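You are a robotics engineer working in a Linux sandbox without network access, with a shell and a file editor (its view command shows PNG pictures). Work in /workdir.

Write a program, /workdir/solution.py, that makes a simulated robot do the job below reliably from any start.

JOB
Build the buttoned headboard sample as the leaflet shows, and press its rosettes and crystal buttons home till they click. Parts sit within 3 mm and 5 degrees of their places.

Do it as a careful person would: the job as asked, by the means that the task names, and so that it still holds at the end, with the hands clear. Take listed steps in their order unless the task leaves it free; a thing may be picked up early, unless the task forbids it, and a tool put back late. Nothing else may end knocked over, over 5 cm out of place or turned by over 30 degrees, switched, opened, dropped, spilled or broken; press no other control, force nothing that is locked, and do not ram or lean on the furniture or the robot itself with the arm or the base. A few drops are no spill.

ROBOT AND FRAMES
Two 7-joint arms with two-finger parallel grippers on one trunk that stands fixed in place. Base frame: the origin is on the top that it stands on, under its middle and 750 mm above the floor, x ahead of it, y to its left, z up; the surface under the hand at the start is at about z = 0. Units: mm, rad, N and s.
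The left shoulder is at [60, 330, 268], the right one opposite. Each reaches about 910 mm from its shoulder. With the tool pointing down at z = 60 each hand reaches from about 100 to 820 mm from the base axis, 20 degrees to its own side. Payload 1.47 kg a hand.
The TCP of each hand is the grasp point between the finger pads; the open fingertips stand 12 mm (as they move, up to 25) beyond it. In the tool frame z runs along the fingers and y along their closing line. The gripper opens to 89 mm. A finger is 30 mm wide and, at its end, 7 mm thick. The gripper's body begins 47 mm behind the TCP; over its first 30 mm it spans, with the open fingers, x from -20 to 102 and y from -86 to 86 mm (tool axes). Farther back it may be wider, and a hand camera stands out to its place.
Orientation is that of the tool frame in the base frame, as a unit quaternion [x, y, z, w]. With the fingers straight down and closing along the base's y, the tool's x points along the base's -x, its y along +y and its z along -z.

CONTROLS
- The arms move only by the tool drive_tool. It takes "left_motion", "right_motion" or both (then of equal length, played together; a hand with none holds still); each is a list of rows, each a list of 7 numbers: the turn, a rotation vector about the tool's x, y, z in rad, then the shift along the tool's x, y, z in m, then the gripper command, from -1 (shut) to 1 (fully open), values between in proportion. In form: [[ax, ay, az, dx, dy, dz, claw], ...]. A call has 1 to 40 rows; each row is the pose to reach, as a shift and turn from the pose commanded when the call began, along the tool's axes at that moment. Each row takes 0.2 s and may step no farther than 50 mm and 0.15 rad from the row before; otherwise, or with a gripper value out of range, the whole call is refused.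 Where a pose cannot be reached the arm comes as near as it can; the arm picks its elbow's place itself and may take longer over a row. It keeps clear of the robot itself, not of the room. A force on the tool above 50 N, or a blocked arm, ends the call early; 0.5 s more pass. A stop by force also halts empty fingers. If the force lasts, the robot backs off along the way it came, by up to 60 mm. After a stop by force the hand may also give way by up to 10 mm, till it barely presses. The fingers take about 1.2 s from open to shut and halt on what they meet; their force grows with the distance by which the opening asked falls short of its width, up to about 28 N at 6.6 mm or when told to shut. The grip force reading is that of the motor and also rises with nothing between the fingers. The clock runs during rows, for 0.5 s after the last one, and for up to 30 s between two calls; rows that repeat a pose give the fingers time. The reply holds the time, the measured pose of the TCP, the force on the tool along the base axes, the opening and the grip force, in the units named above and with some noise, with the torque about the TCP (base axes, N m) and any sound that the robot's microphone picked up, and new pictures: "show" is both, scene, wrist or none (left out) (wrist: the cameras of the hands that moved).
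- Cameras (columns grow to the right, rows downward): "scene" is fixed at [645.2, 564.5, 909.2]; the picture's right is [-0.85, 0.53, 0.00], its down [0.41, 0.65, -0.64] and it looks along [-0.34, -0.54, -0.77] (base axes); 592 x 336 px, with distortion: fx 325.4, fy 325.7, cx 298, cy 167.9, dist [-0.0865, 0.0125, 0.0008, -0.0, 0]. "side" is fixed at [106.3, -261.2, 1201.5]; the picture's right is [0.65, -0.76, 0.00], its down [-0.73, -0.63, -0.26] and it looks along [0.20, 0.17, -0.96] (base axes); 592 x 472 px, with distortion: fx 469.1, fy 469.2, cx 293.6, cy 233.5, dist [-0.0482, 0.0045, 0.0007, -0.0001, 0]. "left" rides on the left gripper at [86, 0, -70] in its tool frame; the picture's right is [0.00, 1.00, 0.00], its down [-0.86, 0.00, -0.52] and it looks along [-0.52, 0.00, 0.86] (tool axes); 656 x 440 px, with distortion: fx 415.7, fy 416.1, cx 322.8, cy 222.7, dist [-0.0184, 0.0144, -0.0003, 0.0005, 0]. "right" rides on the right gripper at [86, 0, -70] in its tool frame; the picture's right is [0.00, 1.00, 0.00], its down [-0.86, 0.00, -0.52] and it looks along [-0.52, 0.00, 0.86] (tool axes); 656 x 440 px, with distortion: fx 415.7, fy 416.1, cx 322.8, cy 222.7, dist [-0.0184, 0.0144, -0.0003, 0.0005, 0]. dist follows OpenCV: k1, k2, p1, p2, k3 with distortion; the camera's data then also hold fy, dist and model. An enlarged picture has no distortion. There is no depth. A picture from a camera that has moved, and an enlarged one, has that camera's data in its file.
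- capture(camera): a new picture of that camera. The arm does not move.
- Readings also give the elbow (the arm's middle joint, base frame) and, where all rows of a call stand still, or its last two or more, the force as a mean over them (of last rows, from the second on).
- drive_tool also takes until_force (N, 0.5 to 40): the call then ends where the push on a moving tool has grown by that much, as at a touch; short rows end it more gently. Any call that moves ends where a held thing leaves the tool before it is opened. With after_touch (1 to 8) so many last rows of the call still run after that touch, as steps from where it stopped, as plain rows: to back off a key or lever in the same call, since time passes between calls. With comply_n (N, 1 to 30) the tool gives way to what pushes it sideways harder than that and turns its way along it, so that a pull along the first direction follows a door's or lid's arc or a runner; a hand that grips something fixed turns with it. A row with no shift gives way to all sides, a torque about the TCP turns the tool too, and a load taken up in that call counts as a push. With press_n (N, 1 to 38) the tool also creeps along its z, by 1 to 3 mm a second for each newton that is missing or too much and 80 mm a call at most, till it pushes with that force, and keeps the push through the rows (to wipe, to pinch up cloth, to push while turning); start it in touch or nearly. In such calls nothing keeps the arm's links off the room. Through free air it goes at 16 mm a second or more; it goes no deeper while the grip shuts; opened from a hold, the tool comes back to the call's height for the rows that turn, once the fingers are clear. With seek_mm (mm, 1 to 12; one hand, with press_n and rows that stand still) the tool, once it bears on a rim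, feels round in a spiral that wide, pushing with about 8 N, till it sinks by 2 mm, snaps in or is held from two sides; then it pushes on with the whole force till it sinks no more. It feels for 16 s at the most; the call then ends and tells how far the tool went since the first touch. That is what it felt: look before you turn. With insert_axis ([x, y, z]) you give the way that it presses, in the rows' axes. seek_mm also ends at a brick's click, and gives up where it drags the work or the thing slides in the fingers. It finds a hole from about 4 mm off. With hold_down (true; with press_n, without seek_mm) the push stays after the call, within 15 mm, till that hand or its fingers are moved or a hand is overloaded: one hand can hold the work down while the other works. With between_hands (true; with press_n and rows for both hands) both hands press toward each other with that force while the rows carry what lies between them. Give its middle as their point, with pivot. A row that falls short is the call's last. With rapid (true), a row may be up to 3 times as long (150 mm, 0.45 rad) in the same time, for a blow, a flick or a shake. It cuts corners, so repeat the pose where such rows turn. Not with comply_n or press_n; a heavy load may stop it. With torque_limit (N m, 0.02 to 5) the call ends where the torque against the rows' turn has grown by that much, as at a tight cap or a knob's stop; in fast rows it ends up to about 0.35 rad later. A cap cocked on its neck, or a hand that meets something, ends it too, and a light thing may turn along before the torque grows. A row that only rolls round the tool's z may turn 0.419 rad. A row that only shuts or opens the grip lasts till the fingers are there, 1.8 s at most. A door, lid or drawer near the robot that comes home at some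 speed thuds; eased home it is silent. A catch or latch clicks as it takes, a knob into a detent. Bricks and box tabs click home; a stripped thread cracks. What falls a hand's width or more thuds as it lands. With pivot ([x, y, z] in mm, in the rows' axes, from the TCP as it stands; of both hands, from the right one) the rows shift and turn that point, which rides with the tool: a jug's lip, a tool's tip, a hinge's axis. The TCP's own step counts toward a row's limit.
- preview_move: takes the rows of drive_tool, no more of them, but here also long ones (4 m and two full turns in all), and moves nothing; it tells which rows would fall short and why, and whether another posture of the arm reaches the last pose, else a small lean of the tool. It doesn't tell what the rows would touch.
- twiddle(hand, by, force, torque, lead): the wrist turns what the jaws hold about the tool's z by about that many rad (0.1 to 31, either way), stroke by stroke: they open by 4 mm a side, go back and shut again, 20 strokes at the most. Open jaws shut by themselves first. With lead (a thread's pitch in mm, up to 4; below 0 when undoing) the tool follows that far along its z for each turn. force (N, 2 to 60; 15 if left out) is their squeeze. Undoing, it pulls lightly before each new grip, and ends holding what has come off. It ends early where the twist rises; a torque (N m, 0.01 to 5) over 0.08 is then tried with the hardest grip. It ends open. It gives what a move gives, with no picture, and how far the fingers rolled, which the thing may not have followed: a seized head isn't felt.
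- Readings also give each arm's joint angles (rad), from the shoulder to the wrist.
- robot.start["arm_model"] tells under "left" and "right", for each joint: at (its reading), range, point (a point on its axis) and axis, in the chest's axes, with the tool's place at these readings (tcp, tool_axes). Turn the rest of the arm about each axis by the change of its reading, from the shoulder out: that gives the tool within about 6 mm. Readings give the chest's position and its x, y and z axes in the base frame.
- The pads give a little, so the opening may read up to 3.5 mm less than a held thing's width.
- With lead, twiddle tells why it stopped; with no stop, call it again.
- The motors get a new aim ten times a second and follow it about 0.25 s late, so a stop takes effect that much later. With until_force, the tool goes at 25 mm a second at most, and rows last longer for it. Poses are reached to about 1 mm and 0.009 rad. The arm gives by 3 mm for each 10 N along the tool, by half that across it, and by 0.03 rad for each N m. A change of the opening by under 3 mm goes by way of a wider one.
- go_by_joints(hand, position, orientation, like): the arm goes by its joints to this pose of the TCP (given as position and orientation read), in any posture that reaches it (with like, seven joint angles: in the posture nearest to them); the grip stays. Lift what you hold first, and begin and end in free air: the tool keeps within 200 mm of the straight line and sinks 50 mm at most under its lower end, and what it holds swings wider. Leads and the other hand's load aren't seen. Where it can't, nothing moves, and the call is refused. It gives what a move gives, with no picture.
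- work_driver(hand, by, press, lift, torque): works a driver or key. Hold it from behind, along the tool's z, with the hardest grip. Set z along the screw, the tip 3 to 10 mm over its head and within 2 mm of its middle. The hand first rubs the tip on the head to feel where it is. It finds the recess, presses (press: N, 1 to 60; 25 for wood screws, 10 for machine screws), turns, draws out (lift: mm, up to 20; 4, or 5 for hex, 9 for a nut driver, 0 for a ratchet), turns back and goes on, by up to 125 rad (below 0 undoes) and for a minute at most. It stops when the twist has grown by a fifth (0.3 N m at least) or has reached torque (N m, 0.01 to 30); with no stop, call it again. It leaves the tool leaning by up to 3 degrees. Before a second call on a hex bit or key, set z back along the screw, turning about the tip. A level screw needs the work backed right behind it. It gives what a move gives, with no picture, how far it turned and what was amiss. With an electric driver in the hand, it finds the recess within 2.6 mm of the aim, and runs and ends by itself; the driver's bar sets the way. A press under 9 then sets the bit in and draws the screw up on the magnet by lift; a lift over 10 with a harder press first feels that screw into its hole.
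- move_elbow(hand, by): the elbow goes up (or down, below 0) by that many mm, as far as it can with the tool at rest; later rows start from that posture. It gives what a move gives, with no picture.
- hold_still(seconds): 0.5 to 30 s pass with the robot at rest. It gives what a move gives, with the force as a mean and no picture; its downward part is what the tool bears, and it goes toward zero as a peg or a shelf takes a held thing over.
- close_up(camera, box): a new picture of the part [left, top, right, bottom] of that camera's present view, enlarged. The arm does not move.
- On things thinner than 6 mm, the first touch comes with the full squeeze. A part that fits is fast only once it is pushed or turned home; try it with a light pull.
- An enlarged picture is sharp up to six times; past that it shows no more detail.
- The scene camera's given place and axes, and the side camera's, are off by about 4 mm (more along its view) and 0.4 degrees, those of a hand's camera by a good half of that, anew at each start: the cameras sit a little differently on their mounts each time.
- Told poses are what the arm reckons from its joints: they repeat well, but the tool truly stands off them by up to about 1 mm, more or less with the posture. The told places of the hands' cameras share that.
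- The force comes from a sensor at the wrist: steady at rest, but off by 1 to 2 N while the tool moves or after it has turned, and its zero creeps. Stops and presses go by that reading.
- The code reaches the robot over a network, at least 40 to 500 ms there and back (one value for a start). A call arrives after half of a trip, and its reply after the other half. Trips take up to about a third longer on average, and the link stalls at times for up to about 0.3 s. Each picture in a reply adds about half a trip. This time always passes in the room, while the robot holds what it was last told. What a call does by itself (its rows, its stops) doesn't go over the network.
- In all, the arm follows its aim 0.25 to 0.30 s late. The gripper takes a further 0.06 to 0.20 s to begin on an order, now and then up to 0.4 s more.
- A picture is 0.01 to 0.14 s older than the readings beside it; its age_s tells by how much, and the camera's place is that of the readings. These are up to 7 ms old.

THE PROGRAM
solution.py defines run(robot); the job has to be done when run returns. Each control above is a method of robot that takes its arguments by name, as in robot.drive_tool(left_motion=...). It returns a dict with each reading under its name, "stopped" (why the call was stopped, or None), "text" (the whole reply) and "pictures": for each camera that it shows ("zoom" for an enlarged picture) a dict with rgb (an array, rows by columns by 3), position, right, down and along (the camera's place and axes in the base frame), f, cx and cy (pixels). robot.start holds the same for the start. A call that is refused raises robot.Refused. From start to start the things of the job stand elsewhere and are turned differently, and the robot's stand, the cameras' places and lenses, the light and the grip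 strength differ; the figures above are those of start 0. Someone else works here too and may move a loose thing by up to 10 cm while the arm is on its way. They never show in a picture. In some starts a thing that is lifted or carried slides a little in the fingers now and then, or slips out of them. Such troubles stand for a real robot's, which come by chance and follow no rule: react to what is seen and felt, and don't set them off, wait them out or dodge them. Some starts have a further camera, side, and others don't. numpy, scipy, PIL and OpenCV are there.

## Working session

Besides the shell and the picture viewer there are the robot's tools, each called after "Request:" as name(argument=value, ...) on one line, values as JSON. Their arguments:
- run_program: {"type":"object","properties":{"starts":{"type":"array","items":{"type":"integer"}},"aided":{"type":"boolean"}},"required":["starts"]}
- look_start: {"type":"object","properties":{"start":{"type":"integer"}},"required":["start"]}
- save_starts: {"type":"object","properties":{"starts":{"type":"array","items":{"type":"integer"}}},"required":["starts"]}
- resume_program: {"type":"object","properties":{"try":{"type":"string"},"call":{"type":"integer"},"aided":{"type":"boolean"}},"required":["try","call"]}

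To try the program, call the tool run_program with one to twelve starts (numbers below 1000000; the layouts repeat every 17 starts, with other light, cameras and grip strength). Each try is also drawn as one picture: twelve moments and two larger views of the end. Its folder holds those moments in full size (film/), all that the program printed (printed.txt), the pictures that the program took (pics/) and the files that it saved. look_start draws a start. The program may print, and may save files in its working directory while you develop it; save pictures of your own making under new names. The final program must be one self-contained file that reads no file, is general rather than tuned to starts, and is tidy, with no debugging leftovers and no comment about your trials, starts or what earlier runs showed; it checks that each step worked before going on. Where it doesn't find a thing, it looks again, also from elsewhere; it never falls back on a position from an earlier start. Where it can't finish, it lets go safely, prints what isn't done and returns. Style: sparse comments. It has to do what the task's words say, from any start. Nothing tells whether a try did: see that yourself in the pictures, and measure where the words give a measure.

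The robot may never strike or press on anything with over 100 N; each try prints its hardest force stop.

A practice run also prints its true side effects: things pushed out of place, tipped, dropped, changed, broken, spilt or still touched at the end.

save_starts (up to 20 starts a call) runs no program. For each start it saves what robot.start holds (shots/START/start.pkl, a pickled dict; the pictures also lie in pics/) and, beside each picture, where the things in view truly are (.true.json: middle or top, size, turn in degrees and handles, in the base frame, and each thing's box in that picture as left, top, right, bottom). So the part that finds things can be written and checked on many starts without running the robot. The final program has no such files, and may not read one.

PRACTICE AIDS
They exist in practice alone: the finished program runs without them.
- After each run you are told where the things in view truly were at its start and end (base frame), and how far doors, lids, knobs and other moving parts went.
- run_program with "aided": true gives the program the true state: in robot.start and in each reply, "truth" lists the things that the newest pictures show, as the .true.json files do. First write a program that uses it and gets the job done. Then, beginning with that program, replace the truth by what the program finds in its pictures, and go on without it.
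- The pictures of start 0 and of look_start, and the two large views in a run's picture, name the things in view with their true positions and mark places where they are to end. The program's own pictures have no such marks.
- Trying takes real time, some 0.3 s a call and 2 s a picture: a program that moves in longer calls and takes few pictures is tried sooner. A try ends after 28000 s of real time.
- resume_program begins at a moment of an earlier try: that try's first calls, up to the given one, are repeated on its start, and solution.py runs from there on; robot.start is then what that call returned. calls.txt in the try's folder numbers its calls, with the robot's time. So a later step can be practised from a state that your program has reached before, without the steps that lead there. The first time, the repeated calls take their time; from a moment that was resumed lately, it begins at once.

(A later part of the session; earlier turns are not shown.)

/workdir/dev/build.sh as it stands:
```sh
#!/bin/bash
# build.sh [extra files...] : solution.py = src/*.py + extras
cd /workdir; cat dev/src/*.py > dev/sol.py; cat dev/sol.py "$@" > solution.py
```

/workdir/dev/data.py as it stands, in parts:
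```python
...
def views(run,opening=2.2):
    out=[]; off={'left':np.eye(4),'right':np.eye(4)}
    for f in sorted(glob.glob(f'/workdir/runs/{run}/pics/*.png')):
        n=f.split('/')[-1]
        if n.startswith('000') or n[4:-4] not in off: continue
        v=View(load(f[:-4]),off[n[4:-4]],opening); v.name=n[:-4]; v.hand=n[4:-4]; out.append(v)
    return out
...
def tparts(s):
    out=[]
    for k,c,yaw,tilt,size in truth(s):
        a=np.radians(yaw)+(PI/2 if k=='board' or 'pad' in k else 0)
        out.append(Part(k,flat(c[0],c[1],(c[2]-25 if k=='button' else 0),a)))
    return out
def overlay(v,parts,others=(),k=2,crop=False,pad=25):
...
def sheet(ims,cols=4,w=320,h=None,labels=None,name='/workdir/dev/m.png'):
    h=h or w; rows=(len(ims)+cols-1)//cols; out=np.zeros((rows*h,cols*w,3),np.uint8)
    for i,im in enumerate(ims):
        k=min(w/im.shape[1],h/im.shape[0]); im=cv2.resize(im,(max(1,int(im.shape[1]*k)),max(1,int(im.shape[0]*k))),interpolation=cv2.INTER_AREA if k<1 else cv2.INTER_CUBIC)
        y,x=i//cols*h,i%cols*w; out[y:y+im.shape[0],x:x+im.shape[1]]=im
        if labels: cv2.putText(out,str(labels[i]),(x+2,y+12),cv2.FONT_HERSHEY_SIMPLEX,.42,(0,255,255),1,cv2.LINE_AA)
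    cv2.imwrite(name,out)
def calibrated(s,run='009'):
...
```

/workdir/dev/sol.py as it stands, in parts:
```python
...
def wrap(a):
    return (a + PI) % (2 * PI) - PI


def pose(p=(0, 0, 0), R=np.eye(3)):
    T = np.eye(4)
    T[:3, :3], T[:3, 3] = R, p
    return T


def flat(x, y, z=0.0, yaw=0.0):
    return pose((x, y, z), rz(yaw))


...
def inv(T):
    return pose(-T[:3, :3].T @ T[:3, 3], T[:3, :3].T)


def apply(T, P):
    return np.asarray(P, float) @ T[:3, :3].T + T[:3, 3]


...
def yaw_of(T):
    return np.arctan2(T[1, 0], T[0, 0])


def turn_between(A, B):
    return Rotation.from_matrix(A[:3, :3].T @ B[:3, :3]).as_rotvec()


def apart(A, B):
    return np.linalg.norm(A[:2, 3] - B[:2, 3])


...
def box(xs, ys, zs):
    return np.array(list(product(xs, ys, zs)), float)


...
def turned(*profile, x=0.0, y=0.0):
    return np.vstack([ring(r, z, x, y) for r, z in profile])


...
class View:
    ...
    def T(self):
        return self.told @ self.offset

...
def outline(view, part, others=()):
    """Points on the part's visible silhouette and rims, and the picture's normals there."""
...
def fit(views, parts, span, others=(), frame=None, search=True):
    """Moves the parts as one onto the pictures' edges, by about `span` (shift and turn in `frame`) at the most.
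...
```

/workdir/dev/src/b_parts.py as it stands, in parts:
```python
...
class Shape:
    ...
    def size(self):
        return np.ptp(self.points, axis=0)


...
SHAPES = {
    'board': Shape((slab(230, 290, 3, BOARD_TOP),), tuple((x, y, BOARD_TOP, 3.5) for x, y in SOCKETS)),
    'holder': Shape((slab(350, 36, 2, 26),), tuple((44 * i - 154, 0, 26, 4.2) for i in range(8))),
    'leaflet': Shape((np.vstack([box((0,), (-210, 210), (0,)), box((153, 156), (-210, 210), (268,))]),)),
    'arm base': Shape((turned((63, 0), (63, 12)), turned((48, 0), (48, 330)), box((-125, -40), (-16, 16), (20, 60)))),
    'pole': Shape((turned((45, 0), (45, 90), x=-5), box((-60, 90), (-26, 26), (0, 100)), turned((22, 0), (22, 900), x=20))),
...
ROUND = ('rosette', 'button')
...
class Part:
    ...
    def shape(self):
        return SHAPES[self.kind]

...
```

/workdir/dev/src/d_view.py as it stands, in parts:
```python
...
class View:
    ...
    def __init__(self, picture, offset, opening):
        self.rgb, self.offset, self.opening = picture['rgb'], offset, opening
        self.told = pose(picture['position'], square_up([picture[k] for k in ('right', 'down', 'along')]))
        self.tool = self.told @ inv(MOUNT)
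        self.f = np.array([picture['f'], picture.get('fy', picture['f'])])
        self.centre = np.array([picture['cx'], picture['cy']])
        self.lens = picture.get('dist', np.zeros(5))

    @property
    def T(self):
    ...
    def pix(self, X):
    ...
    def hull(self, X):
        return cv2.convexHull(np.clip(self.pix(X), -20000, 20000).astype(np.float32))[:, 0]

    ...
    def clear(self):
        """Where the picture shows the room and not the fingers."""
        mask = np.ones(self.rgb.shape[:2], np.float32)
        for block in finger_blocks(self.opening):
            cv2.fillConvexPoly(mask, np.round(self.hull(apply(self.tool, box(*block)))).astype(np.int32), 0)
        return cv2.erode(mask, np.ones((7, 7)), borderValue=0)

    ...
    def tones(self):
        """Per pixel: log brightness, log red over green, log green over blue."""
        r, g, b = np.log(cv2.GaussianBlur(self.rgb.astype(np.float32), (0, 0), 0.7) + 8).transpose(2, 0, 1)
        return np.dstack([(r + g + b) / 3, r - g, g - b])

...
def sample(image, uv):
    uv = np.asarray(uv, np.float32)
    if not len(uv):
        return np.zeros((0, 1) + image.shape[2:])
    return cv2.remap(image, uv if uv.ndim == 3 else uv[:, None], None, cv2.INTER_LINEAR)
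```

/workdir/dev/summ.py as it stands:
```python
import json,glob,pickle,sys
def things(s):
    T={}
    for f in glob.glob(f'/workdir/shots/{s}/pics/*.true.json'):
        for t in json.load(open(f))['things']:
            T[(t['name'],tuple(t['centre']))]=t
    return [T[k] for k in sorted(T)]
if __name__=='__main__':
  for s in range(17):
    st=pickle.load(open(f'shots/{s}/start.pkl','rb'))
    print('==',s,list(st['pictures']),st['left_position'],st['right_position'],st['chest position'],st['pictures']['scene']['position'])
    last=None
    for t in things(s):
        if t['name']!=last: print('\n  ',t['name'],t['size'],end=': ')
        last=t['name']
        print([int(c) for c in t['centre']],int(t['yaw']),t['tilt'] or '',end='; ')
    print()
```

View /workdir/dev/m.png

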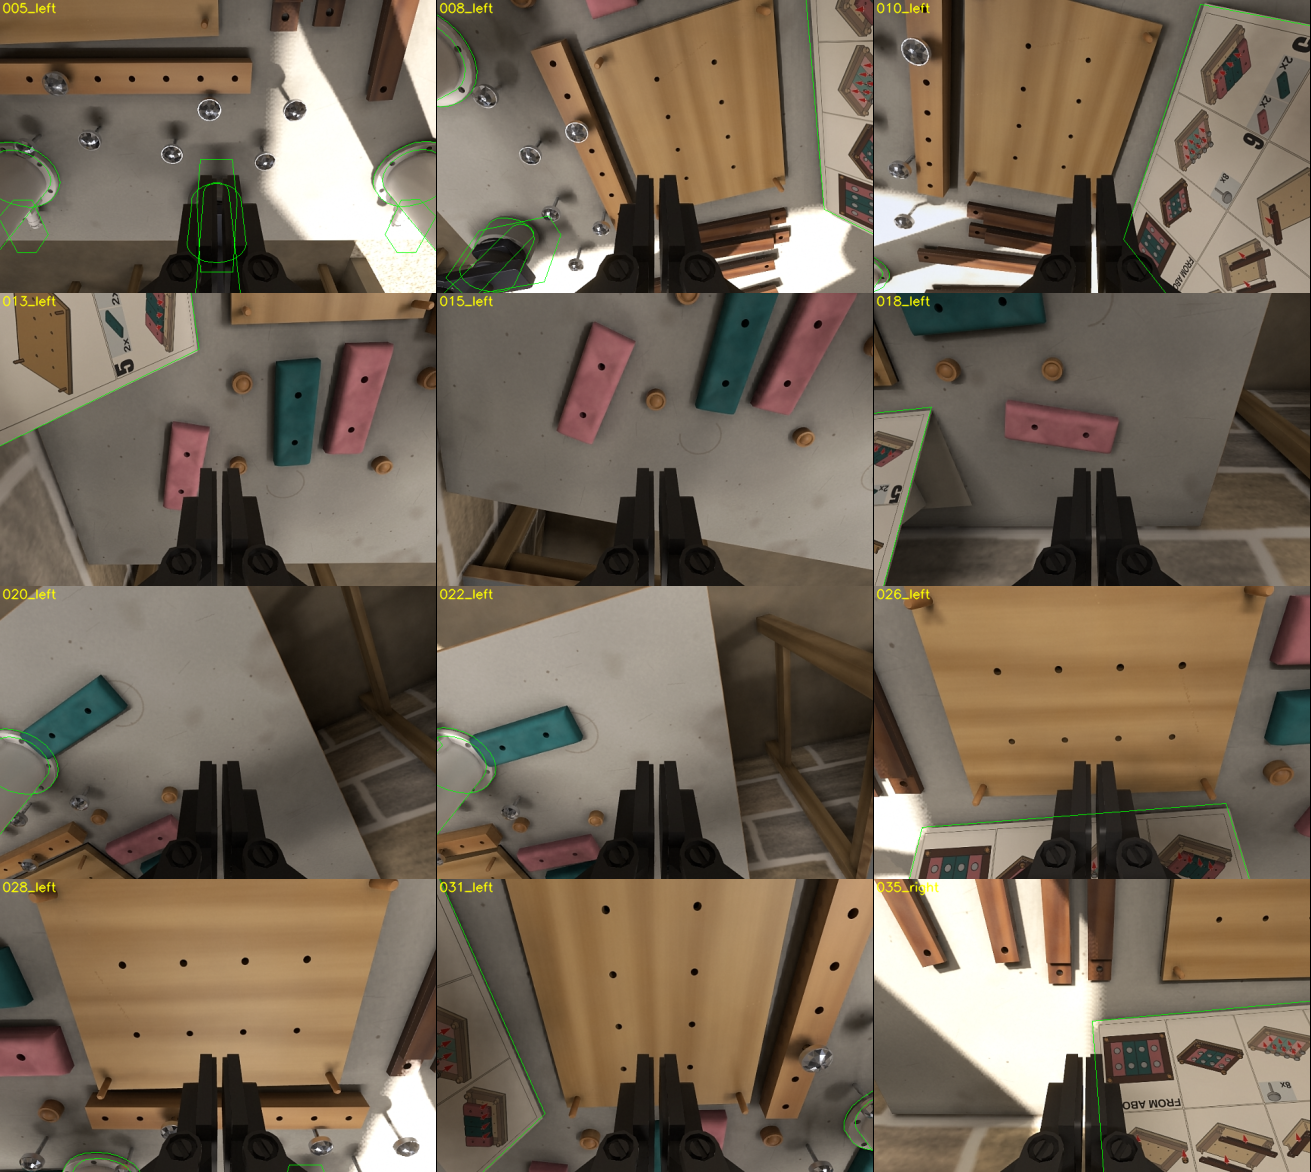

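```bash
cd /workdir/dev; cat > t8.py <<'E'
from data import *
for s in range(17):
    P=tparts(s); b=[p for p in P if p.kind=='board'][0]; out=[]
    for p in P:
        if p is b: continue
        X=apply(p.T,p.shape.points)-b.T[:3,3]
        m=X[X[:,0]>135]
        if len(m): out.append(f'{p.kind} c({p.T[0,3]-b.T[0,3]:.0f},{p.T[1,3]-b.T[1,3]:.0f}) miny {np.abs(m[:,1]).min():.0f} maxx {m[:,0].max():.0f}')
    print(s,'; '.join(out))
E
python3 t8.py; cat > t7.py <<'E'
from data import *
import time
for s in range(9):
    V,b=calibrated(s); R=[]; t0=time.time()
    for x,y in product((145,170),(-25,25)):
        p=Part('leaflet',flat(b.T[0,3]+x,b.T[1,3]+y))
        W=[v for v in V if v.T[2,3]>300 and len(outline(v,p)[0])>30 and apply(inv(v.T),p.T[:3,3])[2]>100]
        D,q,n=fit(W,[p],(14,25,0,0,0,.09),frame=p.T); p.T=D@p.T
        R.append((round(q,2),*(p.T[:2,3]-b.T[:2,3]).round(),np.degrees(yaw_of(p.T)).round(1)))
    print(s,len(W),np.array(sorted(R)[::-1]).ravel(),time.time()-t0)
E
python3 t7.py
```

```text
0 rosette c(154,294) miny 280 maxx 168
1 rosette c(147,474) miny 460 maxx 161; rail c(45,-330) miny 292 maxx 191; pink pad c(97,305) miny 228 maxx 136
2 rosette c(160,314) miny 300 maxx 174; rosette c(228,361) miny 347 maxx 242; stile c(31,-483) miny 459 maxx 145; teal pad c(88,507) miny 498 maxx 174
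3 pink pad c(181,373) miny 287 maxx 223
4 rail c(-2,-396) miny 375 maxx 143; pink pad c(202,298) miny 214 maxx 238
5 pink pad c(206,304) miny 280 maxx 289; stile c(99,-314) miny 276 maxx 215
6 rosette c(130,231) miny 219 maxx 144; rosette c(137,379) miny 365 maxx 151; rail c(2,-423) miny 443 maxx 147
7 pink pad c(196,342) miny 265 maxx 274; stile c(30,-277) miny 263 maxx 145
8 button c(135,233) miny 218 maxx 150; rail c(170,-326) miny 328 maxx 316; pink pad c(289,392) miny 305 maxx 346; stile c(29,-191) miny 185 maxx 145
9 rosette c(232,420) miny 406 maxx 246; rail c(21,-487) miny 548 maxx 154; pink pad c(142,298) miny 321 maxx 226
10 rosette c(182,285) miny 271 maxx 196
11 rosette c(165,421) miny 407 maxx 179; rail c(52,-296) miny 270 maxx 198; pink pad c(200,312) miny 261 maxx 287
12 rosette c(195,408) miny 394 maxx 209; rosette c(274,274) miny 260 maxx 288
13 rosette c(132,329) miny 316 maxx 146; rail c(-6,-351) miny 335 maxx 139; pink pad c(152,269) miny 242 maxx 234; pink pad c(161,477) miny 397 maxx 236
14 rosette c(196,337) miny 323 maxx 210; pink pad c(163,448) miny 447 maxx 250
15 rosette c(145,398) miny 384 maxx 159; rosette c(222,387) miny 373 maxx 236; rail c(32,-504) miny 533 maxx 172; stile c(119,-286) miny 248 maxx 235
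16 rail c(51,-308) miny 302 maxx 197; rail c(63,-464) miny 380 maxx 198; pink pad c(119,250) miny 170 maxx 153; stile c(24,-243) miny 227 maxx 139
0 4 [  0.67 141.    -0.    -0.2    0.67 141.    -5.    -0.3    0.32 181.    27.    -2.9    0.29 161.    -9.     3.9 ] 0.2460012435913086
1 4 [  0.56 159.   -50.    -2.5    0.55 159.   -50.    -2.6    0.45 161.    21.    -3.1    0.43 163.    53.    -3.  ] 0.2519533634185791
2 6 [  0.58 158.    49.    -0.2    0.54 158.    49.    -0.1    0.36 158.    -6.    -0.1    0.35 158.    -8.    -0.1 ] 0.41123294830322266
3 5 [  0.65 174.   -25.     5.5    0.42 170.    15.     5.4    0.38 165.   -25.     4.3    0.26 125.    41.     0.3 ] 0.38541364669799805
4 4 [  0.63 180.   -24.    -2.3    0.58 180.    -4.    -1.7    0.39 131.    47.    -4.7    0.37 126.    -7.    -4.7 ] 0.2547032833099365
5 4 [  0.71 157.   -22.     4.9    0.69 157.   -22.     4.9    0.58 155.     3.     4.7    0.57 156.    -7.     4.6 ] 0.3086380958557129
6 4 [  0.53 160.   -21.     0.5    0.48 161.   -21.     0.     0.45 159.    -8.     1.1    0.4  159.     3.     1.1 ] 0.31945157051086426
7 6 [  0.7  170.    -2.     0.6    0.7  170.    -2.     0.6    0.45 127.   -17.    -0.4    0.36 128.    32.    -0.6 ] 0.45403599739074707
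8 4 [  0.65 182.    -7.     0.7    0.63 182.    -7.     0.7    0.39 125.   -27.    -0.8    0.38 126.    19.    -0.6 ] 0.22483229637145996
```

```bash
cd /workdir; cat > dev/src/f_find.py <<'E'
# ---------------------------------------------------------------- finding things

CELL = 3.0
HUES = {'teal pad': (187, 30, 0.35), 'pink pad': (-16, 20, 0.22), 'stile': (32, 24, 0.12), 'rail': (32, 24, 0.12),
        'rosette': (52, 20, 0.2), 'holder': (52, 20, 0.2), 'board': (58, 20, 0.2)}


def ramp(x, low, high):
    return np.clip((x - low) / (high - low), 0, 1)


def likeness(view, kind):
    """Per pixel, how much it looks like that kind of part: by its hue, or for a crystal by its facets."""
    if kind not in view.layers:
        light, red, yellow = view.tones.transpose(2, 0, 1)
        red, yellow = red - 0.035, yellow - 0.08
        if kind == 'button':
            facets = np.sqrt(np.abs(cv2.cornerMinEigenVal(np.ascontiguousarray(light), 9)))
            view.layers[kind] = ramp(facets, 0.012, 0.045) * ramp(cv2.blur(np.hypot(red, yellow), (5, 5)), 0.3, 0.15)
        else:
            hue, width, least = HUES[kind]
            off = np.abs(np.degrees(wrap(np.arctan2(yellow, red) - np.radians(hue))))
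            view.layers[kind] = ramp(off, width + 8, width - 4) * ramp(np.hypot(red, yellow), 0.6 * least, 1.2 * least)
    return np.float32(view.layers[kind])


def unexplained(view, known):
    """Where the picture shows neither the fingers nor a thing already found."""
    mask = view.clear.copy()
    for part in known:
        for solid in part.shape.solids:
            solid = apply(part.T, solid)
            if apply(inv(view.T), solid)[:, 2].max() > 50:
                cv2.fillConvexPoly(mask, np.round(view.hull(solid)).astype(np.int32), 0)
    return mask


def plan_view(views, masks, kind, grid, heights):
    """How well the pictures agree that something of this kind fills the column between the heights, cell by cell."""
    total, weight = np.zeros(grid.shape[:2]), np.full(grid.shape[:2], 0.02)
    for view, mask in zip(views, masks):
        away = np.linalg.norm(grid - view.T[:3, 3], axis=2)
        at = [view.pix(grid + (0, 0, z)) for z in heights]
        w = np.min([sample(mask, uv) for uv in at], 0) * (away < 700) * (300 / np.maximum(away, 200)) ** 2
        total += w * np.min([sample(likeness(view, kind), uv) for uv in at], 0)
        weight += w
    return np.float32(total / weight)


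def template(kind, yaw):
    """Weights that favour the part's footprint and penalise the band around it."""
    length, width = SHAPES[kind].size[:2]
    n = int(np.hypot(length, width) / 2 / CELL) + 6
    x, y = np.mgrid[-n:n + 1, -n:n + 1] * CELL
    if kind in ROUND:
        r = np.hypot(x, y) - length / 2
        zones = (r < -4, (r > 5) & (r < 13))
    else:
        u, v = np.abs(x * np.cos(yaw) + y * np.sin(yaw)) - length / 2, np.abs(y * np.cos(yaw) - x * np.sin(yaw)) - width / 2
        zones = ((u < -2) & (v < -2), (u < 0) & (v > 4) & (v < 12), (v < 0) & (u > 4) & (u < 16))
    return np.float32(zones[0] / zones[0].sum() - sum(zone / zone.sum() for zone in zones[1:]) * 0.7 / (len(zones) - 1))


def peaks(score, least, most):
    tops = np.argwhere((score >= cv2.dilate(score, np.ones((9, 9)))) & (score > least))
    return sorted(map(tuple, tops), key=lambda at: -score[at])[:most]


def best_views(views, part, masks, most=3):
    """The pictures that show most of the part from nearest."""
    points = apply(part.T, part.shape.points * (0.9, 0.9, 1))
    worth = [(sample(mask, view.pix(points)).mean() - 0.3) ** 3 / np.linalg.norm(view.T[:3, 3] - part.middle)
             for view, mask in zip(views, masks)]
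    return [views[i] for i in np.argsort(worth)[::-1][:most] if worth[i] > max(worth) / 10 > 0]


def filled(views, part):
    """How much of the part's face looks as it should."""
    length, width, height = part.shape.size
    if part.kind in ROUND:
        face = turned((3, height - 3), (8, height - 4))
    else:
        face = box(np.linspace(-0.47, 0.47, 25) * length, np.linspace(-0.3, 0.3, 4) * width, (0.6 * height,))
    at = [view.pix(apply(part.T, face)) for view in views]
    shown = [sample(view.clear, uv) for view, uv in zip(views, at)]
    alike = [sample(likeness(view, part.kind), uv) for view, uv in zip(views, at)]
    return np.sum(np.multiply(shown, alike)) / (np.sum(shown) + 1e-6)


def find(views, kinds, known, low, high, most):
    """Things of these kinds between the corners `low` and `high` that aren't among the known ones, best first."""
    x, y = np.mgrid[low[0]:high[0]:CELL, low[1]:high[1]:CELL]
    grid = np.dstack([x, y, 0 * x])
    masks = [unexplained(view, known) for view in views]
    guesses = []
    for kind in kinds:
        top = SHAPES[kind].size[2]
        if kind == 'button':
            cases = [(z, 0, plan_view(views, masks, kind, grid, (z + 45,))) for z in (-26, -14, 0, 6)]
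        else:
            seen = plan_view(views, masks, kind, grid, (0.3 * top, 0.8 * top))
            cases = [(0, yaw, seen) for yaw in np.radians(np.arange(-90, 90, 180 if kind in ROUND else 3))]
        scores = np.array([cv2.filter2D(seen, -1, template(kind, yaw), borderType=cv2.BORDER_CONSTANT) for _, yaw, seen in cases])
        for at in peaks(scores.max(0), 0.25, 2 * most + 4):
            z, yaw, _ = cases[scores[:, at[0], at[1]].argmax()]
            part = Part(kind, flat(x[at], y[at], z, yaw))
            near = best_views(views, part, masks)
            D, share, _ = fit(near, [part], (6, 6, 7, 0, 0, 0) if kind == 'button' else (6, 6, 0, 0, 0, 0.05 * (kind not in ROUND)), known)
            part.T = D @ part.T
            part.score = share * filled(near, part)
            part.dbg = (scores.max(0)[at], share, filled(near, part), len(near))
            guesses.append(part)
    found = []
    for part in sorted(guesses, key=lambda p: -p.score):
        if all(apart(part.T, p.T) > 24 for p in found):
            found.append(part)
    return found


E
python3 - <<'E'
p='/workdir/dev/src/d_view.py'; s=open(p).read()
s=s.replace("        self.lens = picture.get('dist', np.zeros(5))\n","        self.lens = picture.get('dist', np.zeros(5))\n        self.layers = {}\n")
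open(p,'w').write(s)
E
cat > dev/t9.py <<'E'
from data import *
import time
for s in map(int,sys.argv[1:]):
    V,b=calibrated(s); TP=tparts(s); t0=time.time()
    known=[Part('arm base',flat(60,330)),Part('arm base',flat(60,-330)),Part('pole',flat(0,0))]
    print('== start',s)
    lo,hi=(-60,-700),(830,900)
    for kinds,n in ((['board'],1),(['holder'],1),(['pink pad'],2),(['teal pad'],2),(['stile','rail'],4),(['rosette'],4),(['button'],8)):
        F=find(V,kinds,known,lo,hi,n); line=[]
        for i,p in enumerate(F[:n+2]):
            d=min([apart(p.T,t.T) for t in TP if t.kind==p.kind]+[999])
            line.append(('|| ' if i==n else '')+'%s%.2f(m%.2f s%.2f f%.2f n%d)'%(p.kind[0] if len(kinds)>1 else '',p.score,*p.dbg)+(' d%.1f'%d if d<15 else ' @%.0f,%.0f,%.0f'%tuple(p.T[:3,3])))
        print(kinds[0][:6],' '.join(line))
        known+=F[:n]
        if kinds==['board']:
            R=[]
            for x,y in product((145,170),(-45,0,45)):
                p=Part('leaflet',flat(b.T[0,3]+x,b.T[1,3]+y))
                W=[v for v in V if v.T[2,3]>300 and len(outline(v,p)[0])>30 and apply(inv(v.T),p.T[:3,3])[2]>100]
                D,p.score,n=fit(W,[p],(14,25,0,0,0,.09),frame=p.T); p.T=D@p.T; R.append(p)
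            known.append(max(R,key=lambda p:p.score)); lo,hi=(-60,b.T[1,3]-700),(b.T[0,3]+370,b.T[1,3]+700)
    print('%.1fs'%(time.time()-t0))
E
bash dev/build.sh; cd dev; python3 t9.py 0 3 5
```

```text
== start 0
board 0.78(m0.93 s0.78 f1.00 n3) d1.2 || 0.17(m0.41 s0.21 f0.81 n3) @399,-113,0 0.17(m0.47 s0.25 f0.70 n2) @366,-84,0
holder 0.60(m0.84 s0.60 f1.00 n2) @280,-119,0 || 0.17(m0.32 s0.34 f0.48 n2) @512,546,0 0.15(m0.25 s0.36 f0.40 n2) @575,545,-0
pink p 0.88(m0.97 s0.88 f1.00 n2) d0.5 0.87(m0.97 s0.87 f1.00 n2) d0.5
teal p 0.91(m0.98 s0.91 f1.00 n2) d0.6 0.63(m0.95 s0.63 f1.00 n3) d0.7
stile s0.86(m0.74 s0.86 f1.00 n1) d0.8 r0.80(m0.97 s0.80 f0.99 n2) d0.6 r0.76(m0.89 s0.79 f0.97 n2) d0.4 s0.74(m0.77 s0.87 f0.86 n3) d0.5 || s0.63(m0.81 s0.63 f1.00 n2) @472,-523,0 s0.61(m0.80 s0.62 f0.98 n2) @404,-533,0
rosett 0.67(m0.98 s0.67 f1.00 n2) d0.5 0.56(m0.96 s0.56 f1.00 n2) d4.6 0.54(m0.98 s0.54 f1.00 n2) d0.5 0.47(m0.97 s0.47 f1.00 n2) d1.3 || 0.27(m0.62 s0.30 f0.91 n2) @511,542,0 0.22(m0.68 s0.22 f1.00 n2) @12,549,0
button 0.69(m0.80 s0.69 f0.99 n2) @152,41,-2 0.62(m0.83 s0.63 f0.99 n3) d1.7 0.61(m0.84 s0.61 f1.00 n2) d0.3 0.58(m0.86 s0.58 f1.00 n2) @135,117,-1 0.58(m0.85 s0.58 f1.00 n3) @194,-173,-2 0.58(m0.90 s0.58 f1.00 n3) @256,-121,-1 0.54(m0.72 s0.54 f1.00 n3) d1.6 0.52(m0.74 s0.54 f0.98 n3) @254,-365,-10 || 0.36(m0.75 s0.36 f0.99 n1) @1,-304,-30 0.33(m0.56 s0.43 f0.78 n1) @792,-247,-4
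14.2s
== start 3
board 0.75(m0.88 s0.77 f0.97 n3) d0.4 || 0.39(m0.64 s0.41 f0.97 n3) @314,143,-0 0.22(m0.61 s0.22 f1.00 n3) @419,177,0
holder 0.33(m0.77 s0.33 f0.99 n3) @247,131,0 || 0.26(m0.51 s0.34 f0.76 n2) @188,796,-0 0.24(m0.53 s0.35 f0.69 n1) @111,796,0
pink p 0.89(m0.97 s0.89 f1.00 n3) d0.4 0.77(m0.97 s0.77 f1.00 n1) d0.6
teal p 0.89(m0.96 s0.89 f1.00 n1) d0.2 0.87(m0.90 s0.87 f1.00 n2) d1.3
stile r0.88(m0.94 s0.88 f1.00 n3) d0.3 s0.78(m0.89 s0.78 f0.99 n3) d0.8 s0.75(m0.79 s0.75 f1.00 n2) @313,-345,0 s0.71(m0.88 s0.74 f0.95 n3) d1.0 || r0.63(m0.88 s0.68 f0.93 n3) d0.6 s0.61(m0.78 s0.61 f1.00 n3) @380,-329,0
rosett 0.63(m0.98 s0.63 f1.00 n2) d1.3 0.56(m0.98 s0.56 f1.00 n3) d1.7 0.53(m0.99 s0.53 f1.00 n3) d0.6 0.47(m0.98 s0.47 f1.00 n3) d4.6 || 0.29(m0.75 s0.29 f0.98 n2) @479,-201,0 0.24(m0.78 s0.24 f1.00 n3) @218,-32,0
button 0.72(m0.83 s0.72 f1.00 n2) @125,64,-0 0.67(m0.89 s0.67 f1.00 n2) d1.1 0.67(m0.83 s0.67 f1.00 n3) @193,10,-3 0.67(m0.77 s0.67 f1.00 n2) @135,272,-0 0.64(m0.97 s0.64 f1.00 n3) d1.4 0.60(m0.81 s0.60 f1.00 n3) @193,-101,1 0.58(m0.72 s0.59 f0.99 n1) @475,-146,-13 0.58(m0.74 s0.58 f1.00 n2) @112,-71,-2 || 0.53(m0.70 s0.54 f1.00 n3) d0.9 0.52(m0.69 s0.53 f0.98 n1) @19,-289,-26
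13.4s
== start 5
board 0.83(m0.87 s0.84 f0.99 n3) d0.7 || 0.61(m0.57 s0.61 f1.00 n2) @453,-53,0 0.40(m0.57 s0.45 f0.87 n3) @378,6,0
holder 0.60(m0.78 s0.60 f1.00 n3) @289,-12,0 || 0.17(m0.36 s0.33 f0.52 n2) @520,-316,0 0.16(m0.36 s0.29 f0.56 n1) @561,-307,0
pink p 0.85(m0.97 s0.85 f1.00 n3) d0.6 0.80(m0.97 s0.80 f1.00 n2) d0.6
teal p 0.82(m0.98 s0.82 f1.00 n3) d0.7 0.81(m0.97 s0.81 f1.00 n2) d0.7 || 0.21(m0.39 s0.32 f0.68 n2) @429,430,0
stile s0.69(m0.88 s0.70 f0.98 n3) d1.0 r0.63(m0.82 s0.77 f0.82 n3) d2.2 s0.62(m0.88 s0.62 f1.00 n1) @422,-392,0 s0.57(m0.92 s0.57 f0.99 n3) d1.5 || r0.54(m0.75 s0.67 f0.81 n3) d2.5 r0.48(m0.69 s0.54 f0.89 n3) @474,-195,0
rosett 0.58(m0.99 s0.58 f1.00 n3) d1.2 0.53(m0.98 s0.53 f1.00 n2) d2.7 0.43(m0.96 s0.43 f1.00 n2) d7.1 0.40(m0.81 s0.40 f1.00 n1) @-51,665,0 || 0.39(m0.96 s0.39 f1.00 n3) d5.9 0.38(m0.66 s0.40 f0.95 n3) @339,681,0
button 0.68(m0.86 s0.68 f1.00 n3) d1.0 0.67(m0.86 s0.67 f1.00 n3) @219,122,-2 0.64(m0.85 s0.64 f0.99 n3) d2.0 0.64(m0.81 s0.64 f1.00 n3) @221,-250,-2 0.64(m0.84 s0.64 f0.99 n2) d2.7 0.63(m0.85 s0.63 f1.00 n3) @201,186,-2 0.59(m0.78 s0.59 f1.00 n3) @278,-191,-2 0.49(m0.88 s0.50 f0.97 n3) @386,-265,-5 || 0.43(m0.65 s0.45 f0.96 n1) @804,-130,-13 0.40(m0.57 s0.47 f0.84 n1) @-24,-675,-12
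16.9s
```

```bash
cd /workdir/dev; cat > t5.py <<'E'
from data import *
ims=[];lab=[]
for s in (0,5):
    V,b=calibrated(s)
    for p in tparts(s):
        if p.kind!='rosette': continue
        W=best_views(V,p,[v.clear for v in V])
        D,q,n=fit(W,[p],(6,6,0,0,0,0)); f=Part(p.kind,D@p.T)
        print(s,len(W),p.T[:3,3],f.T[:3,3],'q %.2f'%q,n)
        for v in W[:2]:
            ims.append(overlay(v,[p],k=5,crop=True,pad=8)); lab.append(f'{s} {v.name}')
sheet(ims,8,160,labels=lab,name='a.png')
ims=[]
for s,x,y in ((3,247,131),(0,280,-119)):
    V,b=calibrated(s); R=[]
    for a in np.radians(np.arange(80,101,2)):
        p=Part('holder',flat(x,y,0,a)); W=best_views(V,p,[v.clear for v in V]); D,p.score,n=fit(W,[p],(6,6,0,0,0,.03)); p.T=D@p.T; R.append(p)
    p=max(R,key=lambda p:p.score); print(p.score,p.T[:2,3],np.degrees(yaw_of(p.T)))
    ims+= [overlay(v,[p],crop=True) for v in best_views(V,p,[v.clear for v in V])[:2]]
sheet(ims,2,640,330,name='b.png')
cv2.imwrite('m.png',np.vstack([cv2.imread('a.png'),cv2.imread('b.png')]))
E
python3 t5.py
```

```text
0 2 [222. 374.   0.] [218.36 376.95   0.  ] q 0.54 276
0 2 [367. 300.   0.] [367.41 300.1    0.  ] q 0.69 309
0 2 [450. 320.   0.] [449.57 319.87   0.  ] q 0.56 316
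0 2 [633. 211.   0.] [632.41 210.22   0.  ] q 0.45 299
5 2 [111. 187.   0.] [112.84 188.49   0.  ] q 0.52 295
5 2 [196. 369.   0.] [193.06 375.51   0.  ] q 0.43 279
5 3 [221. 301.   0.] [218.75 306.47   0.  ] q 0.41 434
5 3 [549. 400.   0.] [549.36 401.14   0.  ] q 0.60 400
0.3481006446465541 [242.61 131.34] 91.66511861847724
0.6145090335981727 [ 279.77 -119.92] 89.77688178998142
```

View /workdir/dev/m.png

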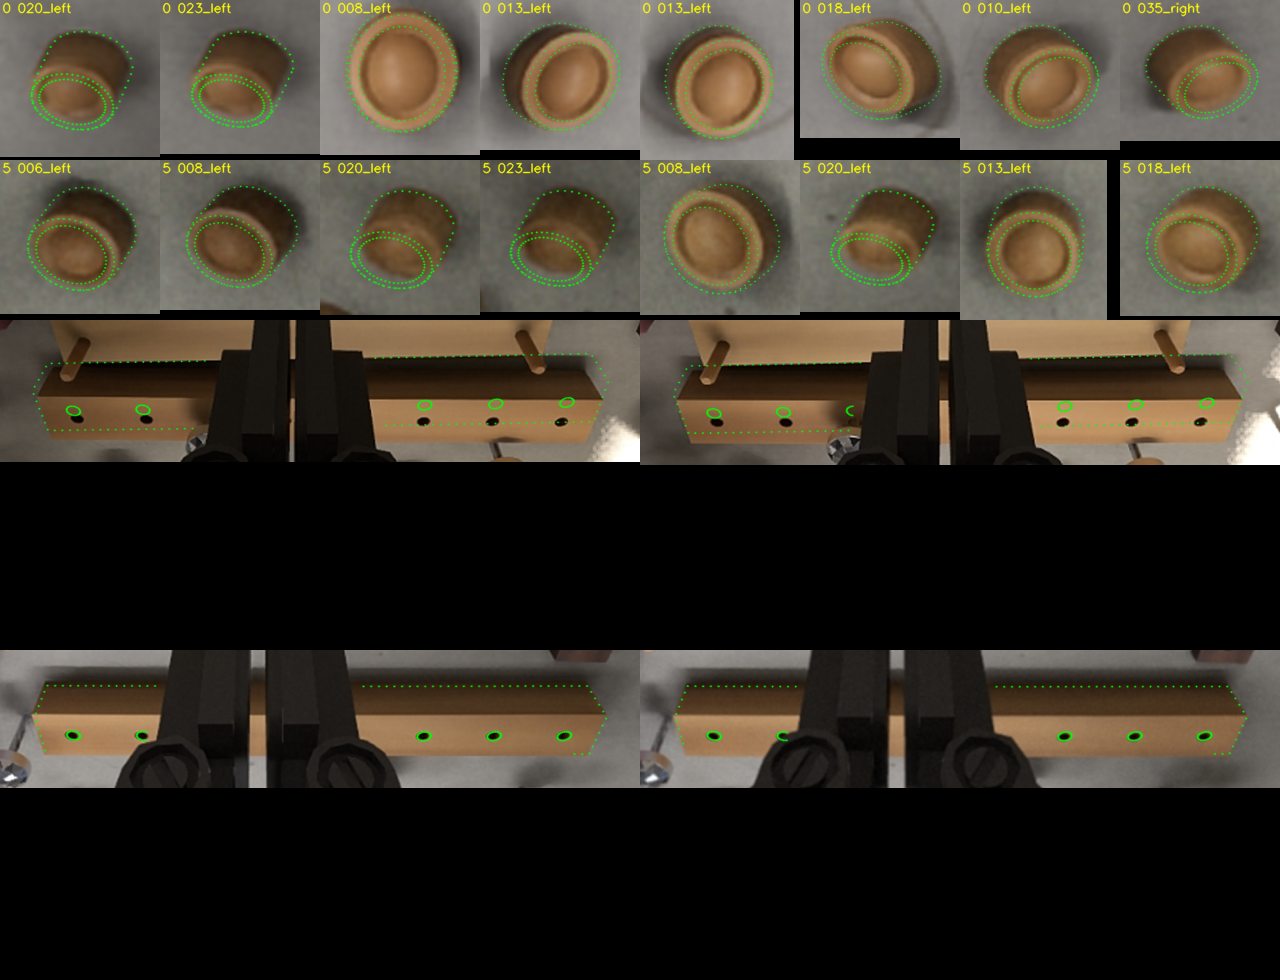

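```bash
cd /workdir/dev; cat > t10.py <<'E'
from data import *
for s in (0,3,5,6):
    V,b=calibrated(s); TP=[p for p in tparts(s) if p.kind not in('button','board')]+[b]
    print('start',s)
    for v in V:
        P=[p for p in TP if len(outline(v,p)[0])>60 and np.linalg.norm(v.T[:3,3]-p.middle)<650]
        if len(P)<2: continue
        fr=pose(v.T[:3,3],v.T[:3,:3])
        D,q,n=fit([v],P,(0,0,0,.012,.012,.012),TP,frame=fr)
        print('  ',v.name,v.T[:3,3].round(),len(P),'cam axes',turn_between(fr,D@fr)*1000,'world',Rotation.from_matrix(D[:3,:3]).as_rotvec()*1000,'%.2f'%q)
E
python3 t10.py | cut -c1-130
```

```text
start 0
   008_left [372. 335. 369.] 6 cam axes [ 0.79 -0.81  4.02] world [ 0.39 -1.56 -3.85] 0.80
   010_left [407. 314. 369.] 6 cam axes [ 0.14 -1.25  3.44] world [ 0.29 -0.66 -3.59] 0.75
   013_left [520. 245. 368.] 3 cam axes [ 2.34 -2.63  5.16] world [-2.35  0.44 -5.78] 0.66
   026_left [364. -82. 259.] 3 cam axes [-2.21  0.63  1.69] world [ 1.42 -2.21 -1.12] 0.80
   028_left [595. -84. 259.] 5 cam axes [ 0.12 -1.29  1.77] world [ 0.18 -0.11 -2.18] 0.71
   031_left [ 480. -198.  259.] 3 cam axes [-1.61 -2.93  0.05] world [ 1.62 -2.47 -1.55] 0.78
   035_right [ 373. -100.  371.] 6 cam axes [ 0.85 -1.18  2.62] world [ 0.33  0.86 -2.85] 0.71
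   037_right [ 446. -331.  371.] 4 cam axes [-2.13  0.87  0.92] world [-1.22  2.13 -0.35] 0.70
   040_right [ 421. -471.  371.] 5 cam axes [ 1.82 -1.5   2.72] world [-0.36  1.82 -3.09] 0.66
   042_right [ 362. -738.  370.] 4 cam axes [ 0.8  -0.49  0.98] world [-0.76  0.3  -1.09] 0.79
   044_right [ 249. -745.  371.] 4 cam axes [-0.18  0.45  2.93] world [ 0.17  1.92 -2.27] 0.78
   047_right [363. -82. 261.] 3 cam axes [-0.24 -0.48  0.42] world [-0.19 -0.24 -0.61] 0.80
   049_right [595. -84. 261.] 5 cam axes [-1.05 -0.38  1.48] world [-0.44  1.05 -1.47] 0.75
   052_right [ 478. -199.  262.] 3 cam axes [-1.27  1.13  0.81] world [ 1.26  1.39 -0.11] 0.76
start 3
   008_left [371. 337. 375.] 3 cam axes [ 1.01 -0.92 -2.39] world [1.5  1.69 1.57] 0.84
   010_left [403. 316. 374.] 4 cam axes [ 2.16 -0.17 -1.86] world [1.79 1.64 1.51] 0.90
   013_left [523. 243. 375.] 6 cam axes [-0.13  0.59  0.55] world [ 0.13  0.79 -0.17] 0.74
   015_left [530. 366. 375.] 6 cam axes [-0.27  0.7   0.93] world [-0.03  1.11 -0.44] 0.74
   018_left [372. 558. 374.] 4 cam axes [ 1.65 -0.73 -0.86] world [-1.07  1.65  0.36] 0.70
   020_left [-16. 752. 375.] 4 cam axes [-0.88 -1.27  1.24] world [-0.83 -0.53 -1.72] 0.70
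   022_left [-123.  718.  374.] 3 cam axes [-0.26 -1.55 -1.76] world [-2.23  0.33  0.7 ] 0.62
   026_left [274. 143. 265.] 3 cam axes [ 0.02  3.31 -1.21] world [2.21 0.01 2.74] 0.72
   028_left [508. 147. 265.] 4 cam axes [ 0.38 -2.82 -1.81] world [ 3.35 -0.38  0.09] 0.71
   035_right [372. -98. 373.] 5 cam axes [-0.89 -0.89  3.52] world [ 1.05 -0.89 -3.47] 0.75
   037_right [ 445. -332.  374.] 4 cam axes [-0.12  0.6   1.78] world [-1.42  0.12 -1.23] 0.86
   040_right [ 421. -469.  374.] 2 cam axes [ 0.   -0.11  2.29] world [ 1.04  0.29 -2.02] 0.91
   042_right [ 360. -738.  373.] 2 cam axes [-0.52 -1.9   0.03] world [ 0.08 -1.69 -1.01] 0.90
   047_right [272. 147. 263.] 3 cam axes [ 0.34 -0.6   1.07] world [ 0.04  0.33 -1.22] 0.77
   049_right [506. 143. 263.] 4 cam axes [0.18 0.   2.04] world [-1.05 -0.18 -1.75] 0.76
start 5
   008_left [370. 334. 366.] 6 cam axes [ 0.71 -0.1   1.12] world [ 0.56 -0.66 -1.01] 0.72
   010_left [404. 313. 366.] 5 cam axes [ 1.12 -0.26 -2.61] world [0.69 1.81 2.1 ] 0.84
   013_left [521. 246. 366.] 5 cam axes [-0.9   0.97 -2.  ] world [ 0.9  -0.21  2.21] 0.78
   015_left [527. 367. 367.] 2 cam axes [-2.7  -0.69 -3.07] world [ 3.17 -1.42  2.27] 0.78
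   018_left [373. 558. 367.] 4 cam axes [-0.16  0.11  1.  ] world [ 0.62 -0.15 -0.8 ] 0.76
   020_left [-14. 752. 367.] 2 cam axes [6.07 4.9  1.06] world [7.15 2.88 1.59] 0.50
   023_left [-121.  718.  367.] 2 cam axes [ 7.68  3.03 -0.83] world [4.08 6.87 2.26] 0.56
   025_left [339.   2. 256.] 3 cam axes [ 0.6  -0.05 -1.79] world [-0.97  0.59  1.5 ] 0.63
   028_left [568.   4. 257.] 4 cam axes [-0.63  1.14 -1.88] world [0.   0.62 2.2 ] 0.61
   031_left [ 455. -111.  256.] 2 cam axes [ 2.56  0.64 -2.3 ] world [-2.57 -0.66  2.29] 0.73
   035_right [ 371. -100.  369.] 3 cam axes [1.51 6.82 1.6 ] world [6.66 1.53 2.16] 0.80
   037_right [ 446. -331.  370.] 3 cam axes [ 3.81 -2.66 -4.26] world [ 4.45 -3.84  2.27] 0.73
   040_right [ 421. -472.  369.] 3 cam axes [-2.63  1.55  3.39] world [ 3.66 -1.74 -2.11] 0.78
   042_right [ 364. -739.  369.] 3 cam axes [-2.1  -4.39 -1.73] world [ 0.84 -5.03 -0.8 ] 0.74
   045_right [ 251. -746.  369.] 3 cam axes [-0.3  -3.23 -0.17] world [ 0.29 -2.86 -1.52] 0.78
   048_right [338.   2. 259.] 3 cam axes [0.36 2.77 1.44] world [3.12 0.34 0.2 ] 0.67
   050_right [571.   3. 259.] 4 cam axes [ 0.35 -2.   -2.68] world [ 3.1  -0.34  1.25] 0.53
start 6
   008_left [372. 333. 367.] 6 cam axes [ 1.78 -2.15  0.83] world [ 2.08  0.9  -1.83] 0.67
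   010_left [407. 313. 367.] 6 cam axes [ 1.16 -1.53  2.24] world [ 1.07  0.44 -2.71] 0.59
   014_left [520. 247. 367.] 7 cam axes [-0.57 -0.52  1.96] world [ 0.57  0.57 -1.95] 0.59
   016_left [525. 369. 367.] 3 cam axes [-0.73 -0.96  1.28] world [ 0.74  0.03 -1.59] 0.63
   019_left [375. 562. 367.] 5 cam axes [ 1.71  0.   -2.97] world [-1.54  1.72  2.54] 0.57
   027_left [354.   7. 256.] 3 cam axes [ 1.9   2.78 -0.36] world [2.19 1.91 1.74] 0.60
   029_left [582.   5. 256.] 4 cam axes [-1.35 -2.53  0.11] world [ 2.1   1.35 -1.41] 0.69
   032_left [ 468. -109.  256.] 4 cam axes [-2.63  1.36  1.76] world [ 2.63  2.08 -0.78] 0.69
   036_right [ 368. -100.  372.] 5 cam axes [-0.06 -0.6   0.6 ] world [-0.2  -0.06 -0.82] 0.80
   039_right [ 450. -331.  373.] 4 cam axes [ 1.63 -0.03  1.88] world [-0.95 -1.62 -1.62] 0.82
   041_right [ 417. -474.  373.] 4 cam axes [-1.56 -1.66 -1.25] world [-1.59 -2.05  0.2 ] 0.74
   044_right [ 362. -743.  373.] 3 cam axes [ 0.49 -2.96 -1.1 ] world [-1.28 -2.87 -0.58] 0.83
   046_right [ 249. -749.  372.] 3 cam axes [ 1.53 -2.88 -2.13] world [-1.54 -3.56  0.33] 0.81
   049_right [348.   5. 262.] 3 cam axes [ 0.17 -0.68  0.56] world [-0.29  0.17 -0.83] 0.72
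   051_right [588.   4. 262.] 4 cam axes [-0.08  0.07  1.31] world [-0.74  0.08 -1.09] 0.79
   054_right [ 467. -116.  262.] 4 cam axes [-0.28 -0.44  1.81] world [ 0.29  0.56 -1.77] 0.80
```

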